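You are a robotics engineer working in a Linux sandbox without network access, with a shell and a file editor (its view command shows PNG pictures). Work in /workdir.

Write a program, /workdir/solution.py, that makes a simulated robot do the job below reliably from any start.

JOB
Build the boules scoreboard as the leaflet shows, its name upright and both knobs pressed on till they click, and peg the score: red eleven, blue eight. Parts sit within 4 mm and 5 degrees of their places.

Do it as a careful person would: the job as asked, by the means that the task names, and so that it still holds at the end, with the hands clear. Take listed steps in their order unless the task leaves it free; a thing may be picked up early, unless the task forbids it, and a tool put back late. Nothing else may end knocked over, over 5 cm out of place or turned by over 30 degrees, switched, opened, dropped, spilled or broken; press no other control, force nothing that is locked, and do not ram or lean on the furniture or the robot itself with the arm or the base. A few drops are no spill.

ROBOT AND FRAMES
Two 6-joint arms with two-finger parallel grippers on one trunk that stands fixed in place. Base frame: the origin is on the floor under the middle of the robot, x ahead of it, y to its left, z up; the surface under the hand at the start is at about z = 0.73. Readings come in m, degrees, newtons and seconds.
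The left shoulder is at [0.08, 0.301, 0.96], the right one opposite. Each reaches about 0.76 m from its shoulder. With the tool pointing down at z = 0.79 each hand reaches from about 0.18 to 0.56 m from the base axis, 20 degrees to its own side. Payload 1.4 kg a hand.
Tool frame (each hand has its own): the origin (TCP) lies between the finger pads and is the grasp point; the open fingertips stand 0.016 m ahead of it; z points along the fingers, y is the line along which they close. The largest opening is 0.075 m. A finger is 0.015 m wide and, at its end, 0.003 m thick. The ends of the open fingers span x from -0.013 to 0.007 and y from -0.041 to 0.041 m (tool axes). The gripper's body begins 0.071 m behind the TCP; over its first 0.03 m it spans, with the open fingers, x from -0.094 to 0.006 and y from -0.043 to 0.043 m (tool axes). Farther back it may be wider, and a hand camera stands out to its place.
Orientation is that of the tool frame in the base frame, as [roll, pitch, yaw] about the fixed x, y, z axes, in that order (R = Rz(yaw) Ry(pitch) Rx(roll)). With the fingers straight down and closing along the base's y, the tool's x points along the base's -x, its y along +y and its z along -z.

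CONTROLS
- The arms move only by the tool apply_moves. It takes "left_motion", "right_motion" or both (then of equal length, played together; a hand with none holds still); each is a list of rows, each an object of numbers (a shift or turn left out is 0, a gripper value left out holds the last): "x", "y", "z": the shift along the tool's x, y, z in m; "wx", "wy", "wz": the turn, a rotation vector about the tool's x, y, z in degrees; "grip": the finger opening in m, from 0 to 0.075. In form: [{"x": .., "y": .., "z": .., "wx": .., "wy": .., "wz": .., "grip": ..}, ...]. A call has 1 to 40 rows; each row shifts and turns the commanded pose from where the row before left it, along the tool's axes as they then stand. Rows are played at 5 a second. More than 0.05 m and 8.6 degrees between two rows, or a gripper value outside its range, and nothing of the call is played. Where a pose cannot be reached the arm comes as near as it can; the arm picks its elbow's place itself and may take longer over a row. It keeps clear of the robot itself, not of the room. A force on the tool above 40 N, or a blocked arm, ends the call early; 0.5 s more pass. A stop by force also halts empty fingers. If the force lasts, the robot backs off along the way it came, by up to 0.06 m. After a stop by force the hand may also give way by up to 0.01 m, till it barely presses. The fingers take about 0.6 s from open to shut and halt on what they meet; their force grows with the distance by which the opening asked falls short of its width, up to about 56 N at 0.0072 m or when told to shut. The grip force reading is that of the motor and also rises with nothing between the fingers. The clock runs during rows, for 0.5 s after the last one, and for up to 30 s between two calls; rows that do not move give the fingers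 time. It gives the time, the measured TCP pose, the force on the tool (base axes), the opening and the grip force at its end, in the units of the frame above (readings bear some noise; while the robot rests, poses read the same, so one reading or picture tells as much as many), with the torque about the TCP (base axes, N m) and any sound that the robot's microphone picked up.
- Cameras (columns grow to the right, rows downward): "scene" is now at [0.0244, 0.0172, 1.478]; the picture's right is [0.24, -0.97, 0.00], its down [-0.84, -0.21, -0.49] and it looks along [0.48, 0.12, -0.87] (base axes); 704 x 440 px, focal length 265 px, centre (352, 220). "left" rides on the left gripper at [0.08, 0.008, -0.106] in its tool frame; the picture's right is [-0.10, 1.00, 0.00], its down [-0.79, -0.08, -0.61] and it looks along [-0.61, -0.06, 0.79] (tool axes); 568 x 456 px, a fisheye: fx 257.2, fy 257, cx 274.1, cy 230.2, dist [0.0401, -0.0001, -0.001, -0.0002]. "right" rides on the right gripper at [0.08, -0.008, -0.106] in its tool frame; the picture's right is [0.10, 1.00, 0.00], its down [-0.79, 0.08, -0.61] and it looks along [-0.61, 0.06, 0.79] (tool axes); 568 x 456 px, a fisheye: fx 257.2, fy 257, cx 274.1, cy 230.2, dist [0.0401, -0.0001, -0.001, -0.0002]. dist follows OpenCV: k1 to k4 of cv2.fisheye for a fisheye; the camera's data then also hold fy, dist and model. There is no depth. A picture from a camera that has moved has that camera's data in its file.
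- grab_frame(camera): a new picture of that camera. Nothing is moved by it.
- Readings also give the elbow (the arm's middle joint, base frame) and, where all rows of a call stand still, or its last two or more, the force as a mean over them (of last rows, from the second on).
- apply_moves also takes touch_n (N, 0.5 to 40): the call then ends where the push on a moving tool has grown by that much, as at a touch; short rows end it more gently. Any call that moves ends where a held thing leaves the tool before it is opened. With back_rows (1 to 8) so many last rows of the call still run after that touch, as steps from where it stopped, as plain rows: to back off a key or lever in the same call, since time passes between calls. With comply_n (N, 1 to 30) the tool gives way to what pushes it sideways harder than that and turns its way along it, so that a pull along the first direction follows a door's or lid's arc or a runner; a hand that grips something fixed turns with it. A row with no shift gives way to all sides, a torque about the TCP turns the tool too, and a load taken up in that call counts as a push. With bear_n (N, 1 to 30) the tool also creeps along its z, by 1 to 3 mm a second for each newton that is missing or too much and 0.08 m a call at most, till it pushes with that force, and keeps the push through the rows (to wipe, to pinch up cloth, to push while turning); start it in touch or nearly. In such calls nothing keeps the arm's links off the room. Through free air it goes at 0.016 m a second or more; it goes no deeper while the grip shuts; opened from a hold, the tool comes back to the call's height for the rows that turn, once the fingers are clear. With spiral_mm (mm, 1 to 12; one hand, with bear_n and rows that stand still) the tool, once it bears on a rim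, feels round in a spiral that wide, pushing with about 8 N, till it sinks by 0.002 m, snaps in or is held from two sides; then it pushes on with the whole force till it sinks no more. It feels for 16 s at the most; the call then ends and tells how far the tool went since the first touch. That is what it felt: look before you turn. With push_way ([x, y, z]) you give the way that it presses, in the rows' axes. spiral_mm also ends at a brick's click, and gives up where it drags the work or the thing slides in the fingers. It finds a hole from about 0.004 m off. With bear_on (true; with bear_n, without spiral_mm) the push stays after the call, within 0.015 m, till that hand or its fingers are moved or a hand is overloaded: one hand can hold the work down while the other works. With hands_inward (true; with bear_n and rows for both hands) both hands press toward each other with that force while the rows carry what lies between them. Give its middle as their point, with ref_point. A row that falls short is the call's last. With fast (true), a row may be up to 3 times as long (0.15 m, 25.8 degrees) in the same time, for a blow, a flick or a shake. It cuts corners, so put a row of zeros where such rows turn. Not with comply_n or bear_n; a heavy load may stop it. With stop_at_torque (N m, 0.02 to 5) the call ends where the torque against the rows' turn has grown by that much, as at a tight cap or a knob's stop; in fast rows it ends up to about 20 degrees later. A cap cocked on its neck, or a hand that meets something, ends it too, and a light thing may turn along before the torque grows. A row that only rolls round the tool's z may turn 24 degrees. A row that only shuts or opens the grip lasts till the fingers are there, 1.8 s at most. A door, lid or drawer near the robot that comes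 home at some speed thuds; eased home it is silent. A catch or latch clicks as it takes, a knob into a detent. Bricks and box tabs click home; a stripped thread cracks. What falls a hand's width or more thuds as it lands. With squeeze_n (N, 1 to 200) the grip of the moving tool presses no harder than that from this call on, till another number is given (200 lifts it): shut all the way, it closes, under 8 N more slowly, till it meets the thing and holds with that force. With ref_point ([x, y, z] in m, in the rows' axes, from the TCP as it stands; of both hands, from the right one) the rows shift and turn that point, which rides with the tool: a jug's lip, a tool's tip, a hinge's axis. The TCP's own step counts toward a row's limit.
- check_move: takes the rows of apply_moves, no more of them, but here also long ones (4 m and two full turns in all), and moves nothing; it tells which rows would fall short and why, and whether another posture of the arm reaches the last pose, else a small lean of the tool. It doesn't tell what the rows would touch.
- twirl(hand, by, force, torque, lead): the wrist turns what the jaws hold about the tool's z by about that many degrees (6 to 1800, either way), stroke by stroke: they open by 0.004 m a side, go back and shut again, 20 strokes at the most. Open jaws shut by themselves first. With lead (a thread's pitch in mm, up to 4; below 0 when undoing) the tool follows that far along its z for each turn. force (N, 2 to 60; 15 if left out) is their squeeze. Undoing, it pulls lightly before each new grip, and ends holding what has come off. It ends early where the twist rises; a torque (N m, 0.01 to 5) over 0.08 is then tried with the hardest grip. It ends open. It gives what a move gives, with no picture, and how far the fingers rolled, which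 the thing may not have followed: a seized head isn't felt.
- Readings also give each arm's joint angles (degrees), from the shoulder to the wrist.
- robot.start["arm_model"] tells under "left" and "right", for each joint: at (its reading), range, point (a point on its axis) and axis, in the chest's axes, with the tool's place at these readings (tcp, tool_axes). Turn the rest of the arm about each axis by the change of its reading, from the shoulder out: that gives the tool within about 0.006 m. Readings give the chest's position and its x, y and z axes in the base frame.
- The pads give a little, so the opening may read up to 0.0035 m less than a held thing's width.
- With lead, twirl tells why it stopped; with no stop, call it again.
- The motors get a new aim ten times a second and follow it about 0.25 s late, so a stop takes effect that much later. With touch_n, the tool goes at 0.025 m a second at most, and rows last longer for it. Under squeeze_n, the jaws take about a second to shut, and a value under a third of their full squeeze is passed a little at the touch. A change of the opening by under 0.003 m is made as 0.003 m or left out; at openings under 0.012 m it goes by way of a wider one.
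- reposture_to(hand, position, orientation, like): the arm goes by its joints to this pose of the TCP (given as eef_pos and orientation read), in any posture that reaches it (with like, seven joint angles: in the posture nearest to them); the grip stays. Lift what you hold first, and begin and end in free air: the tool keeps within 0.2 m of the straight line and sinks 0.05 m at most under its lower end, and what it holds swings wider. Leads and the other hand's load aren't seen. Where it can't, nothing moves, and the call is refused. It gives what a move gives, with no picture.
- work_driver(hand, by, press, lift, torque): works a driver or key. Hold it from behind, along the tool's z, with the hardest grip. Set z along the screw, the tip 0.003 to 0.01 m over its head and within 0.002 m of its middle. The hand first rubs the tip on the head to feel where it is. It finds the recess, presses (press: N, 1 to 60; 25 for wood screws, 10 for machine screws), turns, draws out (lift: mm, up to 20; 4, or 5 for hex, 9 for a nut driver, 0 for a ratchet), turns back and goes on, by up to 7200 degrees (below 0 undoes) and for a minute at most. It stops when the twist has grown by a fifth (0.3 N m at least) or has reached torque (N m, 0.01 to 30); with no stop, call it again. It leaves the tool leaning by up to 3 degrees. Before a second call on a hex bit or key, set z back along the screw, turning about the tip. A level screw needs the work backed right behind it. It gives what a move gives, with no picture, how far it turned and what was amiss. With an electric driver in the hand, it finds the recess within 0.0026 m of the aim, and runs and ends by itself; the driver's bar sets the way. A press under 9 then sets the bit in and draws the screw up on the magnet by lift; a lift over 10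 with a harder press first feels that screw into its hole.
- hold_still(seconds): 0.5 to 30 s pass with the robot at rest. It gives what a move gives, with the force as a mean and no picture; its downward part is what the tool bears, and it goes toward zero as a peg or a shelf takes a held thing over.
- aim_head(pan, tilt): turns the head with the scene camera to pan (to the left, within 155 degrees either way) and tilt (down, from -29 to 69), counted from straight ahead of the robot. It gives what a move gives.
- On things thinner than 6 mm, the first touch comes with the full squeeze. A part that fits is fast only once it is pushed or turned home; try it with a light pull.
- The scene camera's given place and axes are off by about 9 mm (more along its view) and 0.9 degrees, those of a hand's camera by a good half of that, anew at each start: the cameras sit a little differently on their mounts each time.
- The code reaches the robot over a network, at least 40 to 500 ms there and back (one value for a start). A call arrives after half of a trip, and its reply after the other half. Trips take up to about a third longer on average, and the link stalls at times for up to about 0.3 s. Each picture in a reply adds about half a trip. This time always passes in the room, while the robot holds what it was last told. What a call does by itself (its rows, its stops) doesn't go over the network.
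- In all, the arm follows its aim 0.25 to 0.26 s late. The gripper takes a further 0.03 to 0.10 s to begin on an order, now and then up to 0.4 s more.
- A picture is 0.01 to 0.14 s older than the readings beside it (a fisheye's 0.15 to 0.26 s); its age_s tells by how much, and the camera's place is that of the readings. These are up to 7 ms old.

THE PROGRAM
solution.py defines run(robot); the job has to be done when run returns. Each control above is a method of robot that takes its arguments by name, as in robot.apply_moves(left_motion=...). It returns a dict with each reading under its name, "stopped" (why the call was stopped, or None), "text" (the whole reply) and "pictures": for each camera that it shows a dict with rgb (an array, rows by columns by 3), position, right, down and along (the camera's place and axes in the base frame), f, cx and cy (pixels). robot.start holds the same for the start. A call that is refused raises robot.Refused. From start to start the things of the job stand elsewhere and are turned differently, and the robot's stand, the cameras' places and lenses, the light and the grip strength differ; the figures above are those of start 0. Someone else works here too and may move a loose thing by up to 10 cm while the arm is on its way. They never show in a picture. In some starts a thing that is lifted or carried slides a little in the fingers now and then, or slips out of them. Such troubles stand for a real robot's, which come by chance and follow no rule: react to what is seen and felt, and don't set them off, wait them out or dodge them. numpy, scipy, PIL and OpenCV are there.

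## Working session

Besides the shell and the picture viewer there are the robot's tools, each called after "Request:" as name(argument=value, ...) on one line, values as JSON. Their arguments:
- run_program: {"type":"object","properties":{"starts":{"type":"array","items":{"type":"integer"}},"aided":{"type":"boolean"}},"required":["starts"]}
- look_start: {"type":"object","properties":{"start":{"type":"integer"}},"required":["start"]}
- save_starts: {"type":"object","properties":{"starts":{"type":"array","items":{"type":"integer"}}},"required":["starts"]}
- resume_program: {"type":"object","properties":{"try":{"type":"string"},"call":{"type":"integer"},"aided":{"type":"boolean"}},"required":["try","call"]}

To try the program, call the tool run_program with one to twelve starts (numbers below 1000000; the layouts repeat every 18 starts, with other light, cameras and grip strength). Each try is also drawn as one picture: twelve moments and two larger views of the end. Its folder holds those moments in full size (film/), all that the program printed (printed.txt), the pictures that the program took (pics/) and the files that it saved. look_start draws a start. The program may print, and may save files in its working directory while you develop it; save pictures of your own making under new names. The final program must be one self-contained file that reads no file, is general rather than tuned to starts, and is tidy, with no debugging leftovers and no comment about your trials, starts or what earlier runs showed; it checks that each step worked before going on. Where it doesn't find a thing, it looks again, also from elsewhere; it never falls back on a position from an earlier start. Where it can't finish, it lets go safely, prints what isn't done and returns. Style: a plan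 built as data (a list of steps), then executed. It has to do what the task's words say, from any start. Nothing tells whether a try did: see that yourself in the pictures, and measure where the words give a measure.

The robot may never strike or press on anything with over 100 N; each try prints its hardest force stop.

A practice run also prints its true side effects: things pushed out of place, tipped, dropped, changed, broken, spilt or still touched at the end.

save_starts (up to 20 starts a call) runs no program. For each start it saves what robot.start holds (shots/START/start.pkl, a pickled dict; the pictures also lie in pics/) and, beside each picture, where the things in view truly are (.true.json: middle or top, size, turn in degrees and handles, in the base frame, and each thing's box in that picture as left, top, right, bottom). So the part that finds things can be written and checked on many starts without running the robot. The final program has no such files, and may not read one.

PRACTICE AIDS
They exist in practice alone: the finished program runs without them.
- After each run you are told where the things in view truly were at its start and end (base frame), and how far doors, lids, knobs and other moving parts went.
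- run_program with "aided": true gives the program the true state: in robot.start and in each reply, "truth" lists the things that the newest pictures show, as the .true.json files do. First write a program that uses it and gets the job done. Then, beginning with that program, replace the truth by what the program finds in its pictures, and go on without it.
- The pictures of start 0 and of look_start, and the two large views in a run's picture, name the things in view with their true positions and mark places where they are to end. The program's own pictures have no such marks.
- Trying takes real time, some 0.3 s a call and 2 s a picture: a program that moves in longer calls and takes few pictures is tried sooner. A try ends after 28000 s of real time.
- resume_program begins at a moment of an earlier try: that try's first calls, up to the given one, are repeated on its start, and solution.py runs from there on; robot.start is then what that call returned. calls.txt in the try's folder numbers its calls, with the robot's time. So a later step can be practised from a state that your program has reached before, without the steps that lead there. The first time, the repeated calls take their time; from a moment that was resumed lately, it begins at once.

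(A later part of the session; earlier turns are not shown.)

```bash
cd /workdir; cat src/c_picture.py src/d_world.py
```

```text
# ---------------------------------------------------------------- pictures

# A stuff's colour against the table's: hue and its spread in degrees, least and usual saturation.
COLOURS = {"wood": (39, 12, 0.1, 0.32), "red": (2, 11, 0.25, 0.6), "blue": (-141, 20, 0.2, 0.5),
           "yellow": (53, 7, 0.35, 0.7), "orange": (27, 6, 0.5, 0.8), "brown": (27, 14, 0.06, 0.2)}
SHADES = {"hole": -2.5, "dark": -2.5, "steel": -3.0, "white": 5.0}
CONTRARY = {"hole": 0.0, "white": 0.7}       # the weight of an edge whose shades run the wrong way


def ramp(value, low, high):
    return np.clip((value - low) / (high - low), 0, 1)


def sample(image, pixels):
    pixels = np.ascontiguousarray(pixels, np.float32)
    return cv2.remap(image, pixels, None, cv2.INTER_LINEAR, borderMode=cv2.BORDER_REPLICATE)


class Picture:
    """One picture with its lens, and maps of how much each pixel looks like each stuff."""

    def __init__(self, data):
        self.rgb = np.asarray(data["rgb"], np.float32)[..., :3]
        self.size = np.array(self.rgb.shape[1::-1])
        self.f = np.array([data["f"], data.get("fy", data["f"])], float)
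        self.centre = np.array([data["cx"], data["cy"]], float)
        self.bend = np.r_[data["dist"][::-1], 1.0] if data.get("model") == "fisheye" else None
        self.given = frame([data["right"], data["down"], data["along"]], data["position"])
        self.tone = np.log(cv2.GaussianBlur(self.rgb, (0, 0), 0.6) + 12)
        self.white = np.zeros(3, np.float32)
        self.maps = {}

    def project(self, points):
        r = np.maximum(np.hypot(points[..., 0], points[..., 1]), 1e-9)
        t = np.minimum(np.arctan2(r, points[..., 2]), 1.5)
        out = np.tan(t) if self.bend is None else t * np.polyval(self.bend, t * t)
        return points[..., :2] * (out / r)[..., None] * self.f + self.centre

    def shows(self, pixels):
        inside = ((pixels > 3) & (pixels < self.size - 4)).all(-1)
        return inside if self.bend is None else inside & (norm(pixels - self.centre, axis=-1) < 275)

    def balance(self, table_pixels):
        """Takes the table's colour for grey."""
        self.white = np.median(sample(self.tone, table_pixels[None])[0], axis=0)

    def likeness(self, cue):
        if cue not in self.maps:
            tone = self.tone - self.white
            a, b = tone[..., 0] - (tone[..., 1] + tone[..., 2]) / 2, (tone[..., 1] - tone[..., 2]) * math.sqrt(0.75)
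            if cue in COLOURS:
                hue, spread, least, usual = COLOURS[cue]
                off = wrap(np.degrees(np.arctan2(b, a)) - hue)
                like = ramp(np.hypot(a, b), least, usual) * ramp(np.abs(off), 2 * spread, spread)
            elif cue == "plain":
                like = ramp(np.hypot(a, b), 0.25, 0.12) * ramp(tone.max(-1), -1.3, -0.9)
            else:
                like = SHADES[cue] * (tone.min(-1) if cue == "white" else tone.max(-1))
            self.maps[cue] = like.astype(np.float32)
        return self.maps[cue]

    def _slopes(self, cue, blur, pixels):
        """Steps across a blurred map at some pixels; without a cue, the tensor of the colours' steps."""
        low = np.clip([pixels[..., k].min() - 4 * blur - 2 for k in (0, 1)], 0, self.size - 8).astype(int)
        high = np.clip([pixels[..., k].max() + 4 * blur + 3 for k in (0, 1)], low + 8, self.size).astype(int)
        window = (self.likeness(cue) if cue else self.tone)[low[1]:high[1], low[0]:high[0]]
        image = cv2.GaussianBlur(window, (0, 0), blur) * (blur / 3)
        x, y = cv2.Sobel(image, -1, 1, 0), cv2.Sobel(image, -1, 0, 1)
        steps = [x, y] if cue else [cv2.transform(product, np.full((1, 3), 1 / 3)) for product in (x * x, x * y, y * y)]
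        return np.moveaxis(sample(cv2.merge(steps), pixels - low), -1, 0)

    def evidence(self, pixels, normals, cues, blur):
        """How well blurred edges fit each of many outlines, point by point."""
        nx, ny = normals.T.astype(np.float32)
        xx, xy, yy = self._slopes(None, blur, pixels)
        across = np.maximum(xx * nx * nx + 2 * xy * nx * ny + yy * ny * ny, 0)
        score = 0.4 * np.tanh((np.sqrt(across) - np.sqrt(np.maximum(xx + yy - across, 0))) / 0.25)
        for cue in set(cues) - {0}:
            k = cues == cue
            x, y = self._slopes(CUES[cue], blur, pixels[:, k])
            score[:, k] += 0.6 * np.tanh(-(x * nx[k] + y * ny[k]) / 0.7)
        return score

    def peaks(self, pixels, normals, cues, reach):
        """Edges near points, along their normals: offsets in pixels, and weights that are 0 where there is none."""
        s = span(reach + 2, 0.5)
        along = normals[:, ::-1] * (-1, 1)
        line = pixels[:, None] + s[:, None] * normals[:, None]
        profile = sum(cv2.remap(self.rgb, (line + a * along[:, None]).astype(np.float32), None, cv2.INTER_CUBIC,
                                borderMode=cv2.BORDER_REPLICATE) for a in (-1.2, 0, 1.2)) / 3
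        slope = norm(profile[:, 5:-3] - profile[:, 3:-5], axis=-1)
        a, b, c = slope[:, :-2], slope[:, 1:-1], slope[:, 2:]
        offsets = s[5:-5] + 0.25 * (a - c) / np.minimum(a - 2 * b + c, -1e-6)
        tone = np.log(np.maximum(profile, 0) + 12)
        weights = ((b > a) & (b >= c)) * ramp(norm(tone[:, 7:-3] - tone[:, 3:-7], axis=-1), 0.05, 0.25)
        for cue in set(cues) - {0}:
            k = cues == cue
            like = sample(self.likeness(CUES[cue]), line[k])
            step = like[:, 1:-9] - like[:, 9:-1]
            weights[k] *= np.clip(1.5 * step + (0.1 if CUES[cue] == "hole" else 0.4), CONTRARY.get(CUES[cue], 0.25), 1)
        return np.where(weights > 0, offsets, 0), weights


# ---------------------------------------------------------------- the filter

def spread(mm, degrees, axes=np.eye(4)):
    """A pose's covariance from its spreads along and about some axes."""
    R = np.kron(np.eye(2), axes[:3, :3])
    sigma = np.r_[np.broadcast_to(mm, 3) * MM, np.radians(np.broadcast_to(degrees, 3))]
    return R * sigma ** 2 @ R.T


def adjoint(T):
    A = np.kron(np.eye(2), T[:3, :3])
    A[:3, 3:] = np.cross(T[:3, 3], T[:3, :3].T).T
    return A


class Filter:
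    """A Kalman filter on the errors of all its members."""

    def __init__(self):
        self.members, self.P = [], np.zeros((0, 0))

    def enrol(self, member, covariance):
        n = len(self.P)
        self.members.append(member)
        self.P = np.pad(self.P, (0, len(covariance)))
        self.P[n:, n:] = covariance
        return slice(n, len(self.P))

    def fade(self, index, keep, noise):
        self.P[index] *= keep
        self.P[:, index] *= keep
        self.P[index, index] += noise

    def update(self, G, H, b):
        """Takes in the information H and b about G times the errors."""
        PG = self.P @ G.T
        gain = PG @ np.linalg.inv(np.eye(len(H)) + H @ G @ PG)
        self.P -= gain @ H @ PG.T
        self.P = (self.P + self.P.T) / 2
        for member in self.members:
            member.correct(gain[member.index] @ b)


class Frame:
    """A pose that rides on its parent, known only so well."""

    def __init__(self, kalman, parent=None, rel=np.eye(4), covariance=np.zeros((6, 6))):
        self.kalman, self.parent, self.rel = kalman, parent, rel
        self.index = kalman.enrol(self, covariance)

    @property
    def pose(self):
        return self.parent.pose @ self.rel if self.parent else self.rel

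    def jacobian(self):
        J = self.parent.jacobian() if self.parent else np.zeros((6, len(self.kalman.P)))
        J[:, self.index] = adjoint(self.pose)
        return J

    def correct(self, error):
        self.rel = self.rel @ twist(error)

    def settle(self, parent, rel, covariance):
        self.parent, self.rel = parent, rel
        self.kalman.fade(self.index, 0.0, covariance)

    def loosen(self, covariance):
        self.kalman.fade(self.index, 1.0, covariance)


class Joints:
    """Where an arm truly is, given its readings: a shifted base, and joints with offsets, sag, play and drift."""
    OFFSET, SAG, SLUMP = [0.8, 0.7, 0.8, 2.8, 1.6, 2.1], [0, 2, 2, 4, 4, 2], [0, 0, 0, 0.12, 0.15, 0.1]
    PLAY, DRIFT = [0.12, 0.03, 0.03, 0.06, 0.08, 0.1], [0.06, 0.06, 0.06, 0.1, 0.12, 0.1]

    def __init__(self, kalman, chain, q):
        self.kalman, self.chain = kalman, chain
        sigma = np.r_[[0.005] * 3, self.OFFSET, self.SAG, self.SLUMP, self.PLAY, self.DRIFT]
        # The readings are nearly right about the fingertips' place, so the base's shift undoes most of the offsets there.
        tie = np.eye(len(sigma))
        tie[:3, 4:8] = -chain.jacobian(q)[:3, 1:5]
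        self.index = kalman.enrol(self, tie * sigma ** 2 @ tie.T)
        self.values, self.way, self.q = np.zeros(len(sigma)), np.zeros(6), q
        self.read(q)

    def _terms(self, q):
        J = self.chain.jacobian(q)
        weight = self.chain.pose(q)[:3, :3] @ (-0.035, 0, -0.1)
        lever = -np.degrees(J[2] + np.cross(J[3:].T, weight)[:, 2])
        return np.hstack([np.diag(v) for v in (np.ones(6), lever, np.tanh(lever / 0.01), -self.way, np.ones(6))])

    def read(self, q):
        keep = math.exp(-norm(q - self.q) / 40)
        self.values[-6:] *= keep
        self.kalman.fade(slice(self.index.stop - 6, self.index.stop), keep, (1 - keep ** 2) * np.diag(self.DRIFT) ** 2)
        self.way = np.clip(self.way + (q - self.q) / 0.15, -1, 1)
        self.q, self.terms = q, self._terms(q)
        self.correct(0.0)

    def correct(self, error):
        self.values = self.values + error
        self.true = self.q + self.terms @ self.values[3:]
        self.pose = move(self.values[:3]) @ self.chain.pose(self.true)

    def jacobian(self):
        J = np.zeros((6, len(self.kalman.P)))
        J[:, self.index] = np.hstack([np.eye(6, 3), adjoint(move(self.pose[:3, 3])) @ self.chain.jacobian(self.true) @ self.terms])
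        return J

    def reading_for(self, true):
        return true - self._terms(true) @ self.values[3:]


class Body(Frame):
    """A thing with a shape; known tells whether its pose can be trusted."""

    def __init__(self, kalman, name, kind):
        super().__init__(kalman, rel=shift(0.35, 0.0, TABLE))
        self.name, self.kind, self.shape = name, kind, kind.shape
        self.known, self.fits = False, []
        self.tumbled = False     # whether it may lie in any way, and on the foot too
        self.failures = []       # the arms and grips that it didn't work with

    @property
    def centre(self):
        return apply(self.pose, self.shape.middle)

    @property
    def seated(self):
        return isinstance(self.parent, Body) and self.parent.name != "holder"

    def rides_on(self, other):
        return self is other or (isinstance(self.parent, Body) and self.parent.rides_on(other))


FAIR, GOOD = 0.33, 0.4      # the qualities from which a match is heeded, and speaks for a thing


@dataclass
class Fit:
    """How a body's edges matched a picture: its shift from the guess, and the information about that."""
    shift: np.ndarray
    H: np.ndarray
    b: np.ndarray
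    quality: float
    length: float
    surprise: float

    @property
    def merit(self):
        """Above 0 where the picture speaks for the body being there."""
        return (self.quality - GOOD) * math.sqrt(min(self.length, 400))


class View:
    """A picture, taken by a camera of the filter, in which bodies are matched."""

    def __init__(self, world, camera, data):
        self.world, self.camera, self.picture = world, camera, Picture(data)
        x, y = grid(np.arange(0.25, 0.65, 0.01), np.arange(-0.4, 0.7, 0.01))
        table = np.c_[x, y, np.full(len(x), TABLE)]
        table = table[self.sees(table)]
        if len(table) > 150:
            self.picture.balance(self.pixels(table))
            world.whites[camera] = self.picture.white
        self.picture.white = world.whites.get(camera, self.picture.white)

    def pixels(self, points):
        return self.picture.project(apply(inv(self.camera.pose), points))

    def sees(self, points, but=()):
        seen = self.picture.shows(self.pixels(points))
        seen[seen] = ~self.world.hides(self.camera.pose[:3, 3], points[seen], but)
        return seen

    def _outline(self, body, M):
        """The rows of a body's outline that show when its pose in the camera is M."""
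        eye = inv(M)[:3, 3]
        rows = body.shape.outline(eye)
        rows = rows[~body.shape.hides(eye, rows[:, :3], -0.0006)]
        if not body.shape.solids:
            return rows[self.picture.shows(self.picture.project(apply(M, rows[:, :3])))]
        return rows[self.sees(apply(self.camera.pose @ M, rows[:, :3]), [body])]

    def _edges(self, rows, M):
        """Pixels, normals, pixel lengths and the pixels' Jacobians by the body's pose."""
        points = rows[:, :3]
        pixels = self.picture.project(apply(M, points))
        slope = np.stack([self.picture.project(apply(M, points + 1e-5 * axis)) - pixels for axis in np.eye(3)], -1) / 1e-5
        along, out = (slope @ rows[:, 5:8, None])[..., 0], (slope @ rows[:, 8:11, None])[..., 0]
        normals = unit(along)[:, ::-1] * (-1, 1)
        normals *= np.where((normals * out).sum(1) < 0, -1, 1)[:, None]
        return pixels, normals, norm(along, axis=1) * rows[:, 4], np.concatenate([slope, np.cross(points[:, None], slope)], -1)

    def _seek(self, rows, M, S, rivals):
        """The shifts, within the covariance S, at which an outline best fits the blurred picture: up to so many, well apart."""
        rows = rows[::1 + len(rows) // 110]
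        pixels, normals, lengths, J = self._edges(rows, M)
        values, vectors = np.linalg.eigh(S)
        root = vectors * np.sqrt(np.maximum(values, 0))
        _, sways, ways = np.linalg.svd((J @ root).reshape(-1, 6) / math.sqrt(len(rows)), full_matrices=False)
        root, weights = root @ ways.T, np.minimum(lengths, 6)
        if sways[0] < 1.0:
            return [np.zeros(6)]
        size = norm(pixels.std(0))
        blurs = [b for b in (6.0, 3.0, 1.5) if b < min(sways[0], size / (2 if rivals == 1 else 8))] + [1.0]
        random = np.random.default_rng(0)
        z = random.normal(size=(int(np.clip(40 * np.maximum(sways / blurs[0], 1).prod(), 400, 6000 / rivals)), 6)) * 1.4 * np.minimum(sways, 1)
        for blur in np.repeat(blurs, 2):
            moved = pixels + (z @ (J @ root).reshape(-1, 6).T).reshape(len(z), -1, 2)
            score = self.picture.evidence(moved, normals, rows[:, 3].astype(int), blur) @ weights / weights.sum()
            ranks, centres, groups = np.argsort(0.005 * (z * z).sum(1) - score), moved.mean(1), []
            while len(ranks) and len(groups) < rivals:
                near = (norm(centres[ranks] - centres[ranks[0]], axis=1) < size / 4) | (rivals == 1)
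                groups, ranks = groups + [z[ranks[near][:30 // rivals]]], ranks[~near]
            best = np.vstack(groups)
            z = np.vstack([best, np.repeat(best, 15, 0) + random.normal(size=(15 * len(best), 6)) * np.minimum(0.6 * blur / sways, 0.4)])
        return [root @ group[0] for group in groups]

    def match(self, body, pose, S):
        """Fits a body, guessed at a pose with the covariance S against the camera; steel is easily mistaken for its shadow."""
        guess = inv(self.camera.pose) @ pose
        rows = self._outline(body, guess)
        starts = self._seek(rows, guess, S, 4 if body.kind.cue == "steel" else 1) if len(rows) >= 10 else []
        fits = filter(None, (self._refine(body, guess, S, x) for x in starts))
        return max(fits, key=lambda fit: fit.quality - 0.005 * fit.surprise, default=None)

    def _refine(self, body, guess, S, x):
        """Draws an outline, from a shift, onto the nearest edges; a seventh unknown lets it swell or shrink a little."""
        S, x = block_diag(S, 1.0), np.r_[x, 0.0]
        for reach, widths in ((4, (1.6, 1.2, 0.9)), (2.5, (0.9, 0.7, 0.6)), (2, (0.6, 0.5))):
            M = guess @ twist(x[:6])
            rows = self._outline(body, M)
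            if len(rows) < 10:
                return None
            pixels, normals, lengths, J = self._edges(rows, M)
            A = (normals[:, None] @ J)[:, 0]
            scale = norm(A[:, :3], axis=1) * MM
            offsets, strengths = self.picture.peaks(pixels, normals, rows[:, 3].astype(int), reach)
            offsets, lengths = offsets + (A @ x[:6])[:, None], np.minimum(lengths, 4)
            A = np.c_[A, np.hypot(0.25, 0.2 * scale) * (rows[:, 3] > 0)]
            for width in widths:
                near = strengths * np.exp(-0.5 * ((offsets - (A @ x)[:, None]) / np.hypot(width, 0.25 * scale)[:, None]) ** 2)
                found = near.sum(1)
                weights = lengths / 4 * found / (found + 0.3)
                weights *= min(1.0, 20 / max(weights.sum(), 1e-6)) / ((0.6 * width) ** 2 + (0.2 * scale) ** 2)
                H, b = A.T @ (A * weights[:, None]), A.T @ (weights * (near * offsets).sum(1) / (found + 1e-9))
                pull = np.linalg.solve(np.eye(7) + H @ S, b)
                x = S @ pull
        lengths = lengths * (rows[:, 3] > 0)
        quality = near.max(1) @ lengths / (lengths.sum() + 5) / body.kind.contrast
        tie = H[:6, 6] / (H[6, 6] + 1)
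        return Fit(x[:6], H[:6, :6] - np.outer(tie, H[6, :6]), b[:6] - tie * b[6], float(quality), float(lengths.sum()), float(pull @ x))

    def coupling(self, body):
        """How the filter's errors shift a body against the camera."""
        return adjoint(inv(body.pose)) @ (body.jacobian() - self.camera.jacobian())

    def doubt(self, body):
        G = self.coupling(body)
        return G @ self.world.kalman.P @ G.T

    def fit(self, body, extra=0.0):
        return self.match(body, body.pose, self.doubt(body) + extra)
```

```bash
cd /workdir; cat src/e_arms.py
```

```text
# ---------------------------------------------------------------- the arms

def read_pose(reply, hand):
    T = move(reply[hand + "_eef_pos"])
    T[:3, :3] = Rotation.from_euler("xyz", reply[hand + "_orientation"], degrees=True).as_matrix()
    return T


def hand_spheres(*gaps):
    """Spheres round the fingers at some openings, the palm and the camera, in the tool's frame."""
    rows = []
    for gap, (z, far, thick), side in itertools.product(gaps, FINGER_PROFILE, (-1, 1)):
        rows += [(x, side * (gap / MM + thick) / 2, z, thick / 2) for x in np.linspace(far + thick / 2, 8 - thick / 2, 3)]
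    rows += [(x, y, -85, 25) for x in (-73, -43, -13) for y in (-23, 0, 23)]
    rows += [(-44, 0, z, 38) for z in (-125, -155, -185)]
    rows += [(x, 0, -122, 19) for x in (5, 30, 55)] + [(86, y, -117, 21) for y in (-7, 7)]
    return np.array(rows) * MM


def hand_berth():
    """The spheres that the robot keeps off its own body; it gives the back of the palm a wider berth."""
    spheres = hand_spheres(OPEN)
    spheres[:, 3] += 0.012 * (spheres[:, 0] < -0.07)
    return spheres[(spheres[:, 3] > 0.018) | (np.arange(len(spheres)) % 3 == 0)]


class Arm:
    """An arm with its hand and camera. Each joint is a spring with friction, so its command has to lead it."""
    STIFFNESS = np.array([1.4, 1.4, 1.4, 0.175, 0.175, 0.175])      # N m a degree
    FRICTION = np.array([0.2, 0.3, 0.32, 0.33, 0.3, 0.28])          # degrees
    MOST_LEAD = np.array([7.3, 12.2, 12.2])

    def __init__(self, kalman, start, hand):
        self.hand, self.chain = hand, Chain(start, hand)
        self.order = self.chain.angles(read_pose(start, hand))
        self.trim, self.burden, self.grip = np.zeros(6), 0.0, None
        self.joints = Joints(kalman, self.chain, self.order)
        self.jitter = Frame(kalman, self.joints)
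        self.tool = Frame(kalman, self.jitter, covariance=spread(0.8, 0.25))
        mount = CAMERA_MOUNTS[hand]
        self.camera = Frame(kalman, self.tool, mount, spread((5, 2.5, 5), 0.35, inv(mount)))
        self.jaws = Body(kalman, "jaws", Kind(jaw_shape(hand), "dark", [], SAME))
        self.jaws.parent, self.jaws.rel, self.load = self.tool, np.eye(4), None
        self.read(start)

    def read(self, reply):
        self.joints.read(self.chain.angles(read_pose(reply, self.hand)))
        self.jitter.settle(self.joints, np.eye(4), spread(0.12, 0.04))
        self.gap = reply[self.hand + "_finger_gap"]

    @property
    def q(self):
        return self.joints.true

    @property
    def hold(self):
        """The tool's pose on its load; a foot that has drooped in the fingers comes level again as it is set down."""
        return self.grip if self.load.kind is KINDS["foot"] else inv(self.load.rel)

    def angles(self, T):
        """True joint angles for true poses of the tool."""
        return self.chain.angles(move(-self.joints.values[:3]) @ T @ inv(self.tool.rel))

    def pose(self, q):
        return move(self.joints.values[:3]) @ self.chain.pose(q) @ self.tool.rel

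    def polar(self, outward, radius, z, lean, roll=0.0):
        """Joint angles for a place round the arm's base, turned outward from straight ahead."""
        return self.angles(shift(*self.chain.base[:2]) @ turn(Z, -self.chain.side * outward) @ shift(radius, 0, z)
                           @ hand_axes(0, lean, roll))

    def spheres(self, q, hand, as_read=False):
        """Centres and radii along the arm, from the shoulder to the given spheres of the hand."""
        shoulder, elbow, end, wrist, tool = self.chain.links(q + (self.joints.q - self.q) * as_read)
        parts = [(shoulder, [(0, 0, z, 0.052) for z in np.linspace(0, self.chain.upper, 6)]),
                 (elbow, [(x, 0, 0, 0.05) for x in np.linspace(0.05, self.chain.fore, 5)]),
                 (end, [(self.chain.neck, 0, z, 0.038) for z in (0.025, 0.065)]), (tool, hand)]
        centres = np.concatenate([apply(T, np.array(rows)[:, :3]) for T, rows in parts], -2)
        return centres + self.joints.values[:3] * (not as_read), np.concatenate([np.array(rows)[:, 3] for _, rows in parts])

    def solids(self):
        """What of the arm can hide things from a camera."""
        shoulder, elbow, end, _, _ = move(self.joints.values[:3]) @ np.array(self.chain.links(self.q))
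        return ([(LIMB, shoulder @ turn(Y, -90)), (LIMB, elbow), (WRIST, end), (PALM, self.tool.pose)]
                + [(shape, self.tool.pose @ shift(y=side * self.gap / 2)) for side, shape in FINGERS.items()])

    def strain(self, q, force, point):
        """The leads at which the joints press with a force at a point of the tool."""
        lever = self.chain.pose(q)[:3, :3] @ point
        return np.degrees(self.chain.jacobian(q)).T @ np.r_[force, np.cross(lever, force)] / self.STIFFNESS

    def strength(self, q):
        """The newtons with which the tool can press down before the elbow or the wrist counts as blocked."""
        _, elbow, end, wrist, tool = self.chain.links(q)
        levers = [np.abs(np.cross(tool[..., :3, 3] - T[..., :3, 3], T[..., :3, axis])[..., 2]) + 1e-3
                  for T, axis in ((elbow, 1), (end, 1), (wrist, 2))]
        return (self.MOST_LEAD * self.STIFFNESS[2:5] / np.stack(levers, -1)).min(-1)

    def bias(self, q):
        """The leads that hold the arm and its load still."""
        return self.trim + (self.strain(q, self.burden * Z, self.load.rel[:3] @ np.r_[self.load.shape.middle, 1]) if self.load else 0)

    def friction(self, q):
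        """The shoulder's grows with the weight that it holds out."""
        return self.FRICTION * (1 + np.eye(6)[1] * ramp(q[1], -20, 100) * 2.2)

    def orders(self, path, rubs=True):
        """The commands that make the joints follow a path of true angles."""
        orders, last = [], self.joints.q
        way = np.clip((self.order - last - self.bias(self.q)) / self.friction(last), -1, 1) * rubs
        for true in path:
            q = self.joints.reading_for(true)
            moves = np.abs(q - last) > 0.025
            way, last = np.where(moves, np.sign(q - last) * rubs, way), np.where(moves, q, last)
            orders.append(last + way * self.friction(q) + self.bias(true))
        return np.array(orders)

    def rows(self, orders):
        """Rows for commands, with the command that each one leads to; long steps are split."""
        rows, last = [], self.order
        for order in np.clip(orders, self.chain.low + 0.3, self.chain.high - 0.3):
            distance, degrees = apart(self.chain.pose(last), self.chain.pose(order))
            for q in np.linspace(last, order, 2 + int(max(distance / 0.046, degrees / 8)))[1:]:
                step, last = untwist(inv(self.chain.pose(last)) @ self.chain.pose(q)), q
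                rows.append((dict(zip(("x", "y", "z", "wx", "wy", "wz"), np.r_[step[:3], np.degrees(step[3:])].tolist())), q))
        return rows


# ---------------------------------------------------------------- the table as it is known

LOOSE = spread((12, 12, 0.2), (0.1, 0.1, 12))
NUDGED = spread((4, 4, 0.1), (0.05, 0.05, 4))
LAID = spread((2, 2, 0.2), (0.1, 0.1, 2))
LEVELS = TABLE + np.array([0, FOOT_TOP * MM])


def at_rest(body, pose):
    """The nearest pose in which a thing lies still; a round thing is spun about its axis to suit."""
    if body.kind is KINDS["jack"]:
        pose = move(pose[:3, 3])
    elif body.kind.twins is ROUND and abs(pose[2, 2]) < 0.9:
        pose = pose @ turn(Z, heading(pose[2, :2]) + 90)
    rest = max(body.kind.rests, key=lambda rest: rest[2, :3] @ pose[2, :3])
    R, middle = (pose @ inv(rest))[:3, :3], apply(pose, body.shape.middle)
    level = min(LEVELS[:1 + body.tumbled], key=lambda level: abs(level + apply(rest, body.shape.middle)[2] - middle[2]))
    return shift(*middle[:2], level) @ turn(Z, heading(R[:2, 0] + (R[1, 1], -R[0, 1]))) @ rest


def on_table(pose, covariance):
    """A covariance in the table's axes, in those of a pose."""
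    R = np.kron(np.eye(2), pose[:3, :3].T)
    return R @ covariance @ R.T


def in_pads(grip, mm, degrees):
    """The covariance of a held thing that slides and swivels between the pads by about so much."""
    return adjoint(grip) @ spread((mm, 0.15 * mm, mm), (0.15 * degrees, degrees, 0.15 * degrees)) @ adjoint(grip).T


class World:
    """The robot's link, its cameras and all things on the table."""

    def __init__(self, robot):
        self.robot, self.kalman, self.whites, self.clicks = robot, Filter(), {}, 0
        self.arms = [Arm(self.kalman, robot.start, hand) for hand in HANDS]
        self.cameras = {arm.hand: arm.camera for arm in self.arms}
        self.cameras["scene"] = Frame(self.kalman, None, Picture(robot.start["pictures"]["scene"]).given, spread((6, 6, 9), 0.7))
        self.things = {name: Body(self.kalman, name, KINDS[kind]) for name, kind in PARTS.items()}
        for name, place in IN_HOLDER.items():
            self.things[name].settle(self.things["holder"], move(np.array(place) * MM), spread((1, 0.6, 0.4), (1, 0.5, 0.5)))
        for hand in HANDS:
            self.track(View(self, self.cameras[hand], robot.start["pictures"][hand]))

    def known(self):
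        return [body for body in self.things.values() if body.known]

    def family(self, body):
        return [body] + [other for other in self.things.values() if other is not body and other.rides_on(body)]

    def call(self, control, **arguments):
        try:
            reply = getattr(self.robot, control)(**arguments)
        except self.robot.Refused as refusal:
            raise Trouble(str(refusal)) from refusal
        for arm in self.arms:
            arm.read(reply)
        self.clicks += any(word in str(reply.get("heard")) for word in ("snap", "click"))
        return reply

    def hides(self, eye, points, but=()):
        solids = [(body.shape, body.pose, 0.0005) for body in self.known() if body not in but]
        solids += [(shape, T, 0.0015) for shape, T in [(TRUNK, np.eye(4))] + self.arms[0].solids() + self.arms[1].solids()]
        hidden = np.zeros(len(points), bool)
        for shape, T, grow in solids:
            T = inv(T)
            hidden |= shape.hides(apply(T, eye), apply(T, points), grow)
        return hidden

    def look(self, *cameras):
        """New pictures, with all known things matched in them."""
        self.call("hold_still", seconds=0.5)
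        pictures = [self.robot.grab_frame(camera=camera)["pictures"][camera] for camera in cameras]
        views = [View(self, self.cameras[camera], data) for camera, data in zip(cameras, pictures)]
        for body in self.things.values():
            body.fits = []
        for view in views:
            self.track(view)
        for arm in self.arms:
            if arm.load:
                self._follow_load(arm.load, sorted(views, key=lambda view: view.camera is not arm.camera))
        return views

    def track(self, view):
        for arm in self.arms:
            if view.camera is arm.camera and arm.gap > OPEN - 0.001 and not arm.load:
                self._learn(view, arm.jaws, view.fit(arm.jaws))
        # The clearest things come first, since each one tells better where the camera is.
        fits = [(view.fit(body), body) for body in self.known() if all(body is not arm.load for arm in self.arms)]
        for _, body in sorted([pair for pair in fits if pair[0]], key=lambda pair: -pair[0].merit):
            self._follow(view, body)

    def _learn(self, view, body, fit):
        if fit and fit.length >= 20:
            body.fits.append(fit)
            if fit.quality > FAIR and fit.surprise < 30:
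                trust = 0.05 if body.kind is KINDS["leaflet"] else float(ramp(fit.quality, 0.25, 0.6))
                self.kalman.update(view.coupling(body), trust * fit.H, trust * fit.b)

    def _follow(self, view, body):
        """Matches a thing that may have been nudged."""
        fit = view.fit(body)
        if fit and fit.length > 50 and (fit.quality < 0.55 or fit.surprise > 20):
            leeway = spread(1.5, 2) if body.parent else on_table(body.pose, NUDGED)
            other = view.fit(body, leeway)
            if other and other.quality > max(fit.quality + 0.1 * (fit.surprise <= 20) - 0.02, 0.5) and other.surprise < 16:
                body.loosen(leeway)
                fit = other
        self._learn(view, body, fit)

    def _follow_load(self, body, views):
        """Matches a held thing, which is only taken to have slid where the pictures together clearly speak for that."""
        doubts = {view: view.doubt(body) for view in views}

        def story(order, leeway):
            pose, surprise = body.pose, 0.0
            for view in order:
                fit = view.match(body, pose, leeway + doubts[view])
                if fit and fit.length >= 20 and fit.quality > FAIR:
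                    pose, surprise = pose @ twist(fit.shift), surprise + fit.surprise
                    leeway = np.linalg.solve(np.eye(6) + leeway @ fit.H, leeway)
            fits = filter(None, (view.match(body, pose, 0.2 * doubts[view]) for view in views))
            return sum(fit.merit for fit in fits) - 0.1 * surprise, pose, leeway

        fits = filter(None, (view.fit(body) for view in views))
        if any(fit.length > 40 and (fit.quality < 0.6 or fit.surprise > 12) for fit in fits):
            slides = [story(order, in_pads(inv(body.rel), 4 * scale, 7 * scale))
                      for scale in (1, 2.5) for order in itertools.permutations(views)]
            merit, pose, leeway = max(slides, key=lambda slide: slide[0])
            if merit > story(views, np.zeros((6, 6)))[0] + 1.6:
                body.rel = inv(body.parent.pose) @ pose
                body.loosen(leeway)
        for view in views:
            self._learn(view, body, view.fit(body))

    def lay(self, body, pose, covariance):
        """Takes a thing to lie loose in a pose, with a covariance in the table's axes."""
        body.settle(None, pose, on_table(pose, covariance))

    def merit(self, body):
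        """Above 0 where the newest pictures showed it where it is thought to be, and 0 if they couldn't show it."""
        return sum(fit.merit for fit in body.fits if fit.length > 25)

    def _seeds(self, view, body, rest, level, near):
        """Poses on a level where the picture has the thing's stuff in the thing's size."""
        pitch = 0.003
        outline = apply(rest, corners(*body.shape.blocks[0]))
        half = np.abs(outline[:, :2]).max(0)
        height = np.interp(0.7 if half.max() > 0.02 else 0.45, (0, 1), (outline[:, 2].min(), outline[:, 2].max()))
        x, y = np.meshgrid(np.arange(0.0, 0.9, pitch), np.arange(-0.55, 0.85, pitch))
        points = np.dstack([x, y, np.full(x.shape, level + height)])
        pixels = view.pixels(points)
        stuff, plain, dark = (sample(view.picture.likeness(cue), pixels) for cue in (body.kind.cue, "plain", "dark"))
        if body.kind.cue in SHADES:
            disc = cv2.getStructuringElement(cv2.MORPH_ELLIPSE, (2 * int(half.min() / pitch) + 11,) * 2)
            stuff = np.minimum(cv2.morphologyEx(stuff, cv2.MORPH_TOPHAT, disc), 1) * np.maximum(plain, 0.5)
        elif body.kind.cue == "brown":
            stuff *= ramp(dark, 0.5, 1.5)
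        u, v = np.meshgrid(*[span(norm(half) + 0.012, pitch)] * 2)
        yaws = np.arange(0, 180, 15) if half.max() > 0.02 else np.zeros(1)
        scores = []
        for yaw in np.radians(yaws):
            out = np.maximum(np.abs(u * math.cos(yaw) + v * math.sin(yaw)) - half[0], np.abs(v * math.cos(yaw) - u * math.sin(yaw)) - half[1])
            inside, rim = out < -0.001, (out > 0.003) & (out < 0.012)
            scores.append(cv2.filter2D(stuff, -1, inside / inside.sum() - rim / rim.sum()) * cv2.filter2D(plain + 0.5, -1, rim / rim.sum()))
        best = np.max(scores, 0) * view.picture.shows(pixels) * (np.hypot(x - near[0], y - near[1]) < near[2])
        size = 2 * int(max(half.min(), 0.012) / pitch) + 1
        rows, columns = np.nonzero((best == cv2.dilate(best, np.ones((size, size)))) & (best > 0.15))
        spots = points[rows, columns]
        reach = np.min([norm(spots[:, :2] - arm.chain.base[:2], axis=1) for arm in self.arms], 0)
        borne = (np.abs(apply(inv(self.things["foot"].pose), spots)[:, :2]) < (0.112, 0.054)).all(1) | (level == TABLE)
        free = borne & view.sees(spots, self.family(body)) & (reach < 0.7 + 0.2 * (not body.kind.grips)) & ((spots[:, 0] > 0.17) | (np.abs(spots[:, 1]) > 0.45))
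        ways = (0, 180) if len(yaws) > 1 else (0,) if abs(rest[2, 2]) > 0.9 else range(0, 360, 60)
        return [shift(spots[k, 0], spots[k, 1], level) @ turn(Z, yaws[np.argmax(scores, 0)[rows[k], columns[k]]] + way) @ rest
                for k in np.argsort(-best[rows, columns] * free)[:min(free.sum(), 8 if len(ways) == 1 else 4)] for way in ways]

    def best_guess(self, body, views, guesses, loose=False):
        """The pose that the pictures speak for most, or None; each guess has a view, a pose and a covariance."""
        family, found = self.family(body), []
        before = body.parent, body.rel, [member.known for member in family]
        body.parent = None
        for member in family:
            member.known = True
        for view, pose, covariance in guesses:
            body.rel = pose
            fit = view.match(body, pose, covariance)
            if fit and fit.quality > FAIR:
                body.rel = pose @ twist(fit.shift)
                if not (loose and self.crowded(body, body.rel, -0.004)):
                    fits = [other.match(member, member.pose, spread(1.5, 1)) for other in views for member in family]
                    found.append((sum(fit.merit for fit in fits if fit), body.rel))
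        body.parent, body.rel = before[:2]
        for member, known in zip(family, before[2]):
            member.known = known
        merit, pose = max(found, key=lambda pair: pair[0], default=(0, None))
        return pose if merit > 0.05 * (norm(np.ptp(body.shape.blocks[0], axis=0)) / MM) ** 0.65 else None

    def adopt(self, body, views):
        """Follows a thing that was found anew."""
        for member in self.family(body):
            member.known, member.fits = True, []
        for member, view in itertools.product(self.family(body), views):
            self._follow(view, member)

    def search(self, body, views, near=(0.4, 0.1, 1.0)):
        """Looks for a thing lying loose near a place (x, y, radius); whether it was found."""
        size = norm(np.ptp(body.shape.blocks[0], axis=0))
        wide = spread((7, 7, 0.2), (0.1, 0.1, 20)) if size < 0.06 else LOOSE
        rests = body.kind.rests if body.tumbled else body.kind.rests[:1]
        levels = LEVELS[:1 + (body.tumbled and size < 0.08)]
        guesses = [(view, pose, on_table(pose, wide)) for view, rest, level in itertools.product(views, rests, levels)
                   for pose in self._seeds(view, body, rest, level, near)]
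        pose = self.best_guess(body, views, guesses, loose=True)
        if pose is not None:
            self.lay(body, pose, LOOSE if size > 0.2 else spread((8, 8, 0.2), (0.5, 0.5, 10)))
            self.adopt(body, views)
        return pose is not None

    def spot(self, body, views, parent, poses, covariance):
        """Looks for a thing in some poses on another; whether it was found."""
        pose = self.best_guess(body, views, [(view, pose, covariance) for view in views for pose in poses])
        if pose is not None:
            body.settle(parent, inv(parent.pose) @ pose, covariance)
            self.adopt(body, views)
        return pose is not None

    def crowded(self, body, poses, margin, others=None):
        """Whether a thing in these poses comes nearer than a margin to others."""
        spheres = body.shape.spheres()
        others = [other for other in self.known() if not other.rides_on(body)] if others is None else others
        blocks = [(other.pose, *block) for other in others for block in other.shape.blocks]
        return distances(apply(poses, spheres[:, :3]), spheres[:, 3], blocks) < margin


def distances(centres, radii, blocks):
    """For each set of spheres, the least gap to any of the blocks (pose, low, high), up to 5 cm."""
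    points, sizes = centres.reshape(-1, 3), np.broadcast_to(radii, centres.shape[:-1]).ravel()
    gaps = np.full(len(points), 0.05)
    for T, low, high in blocks:
        middle, half = apply(T, (low + high) / 2), (high - low) / 2
        extent = np.abs(T[:3, :3]) @ half + 0.05
        k = np.nonzero(points[:, 2] - sizes < middle[2] + extent[2])[0]
        k = k[(np.abs(points[k, :2] - middle[:2]) - sizes[k, None] < extent[:2]).all(1)]
        if len(k):
            out = np.abs((points[k] - middle) @ T[:3, :3]) - half
            gaps[k] = np.minimum(gaps[k], norm(np.maximum(out, 0), axis=1) + np.minimum(out.max(1), 0) - sizes[k])
    return gaps.reshape(centres.shape[:-1]).min(-1)
```

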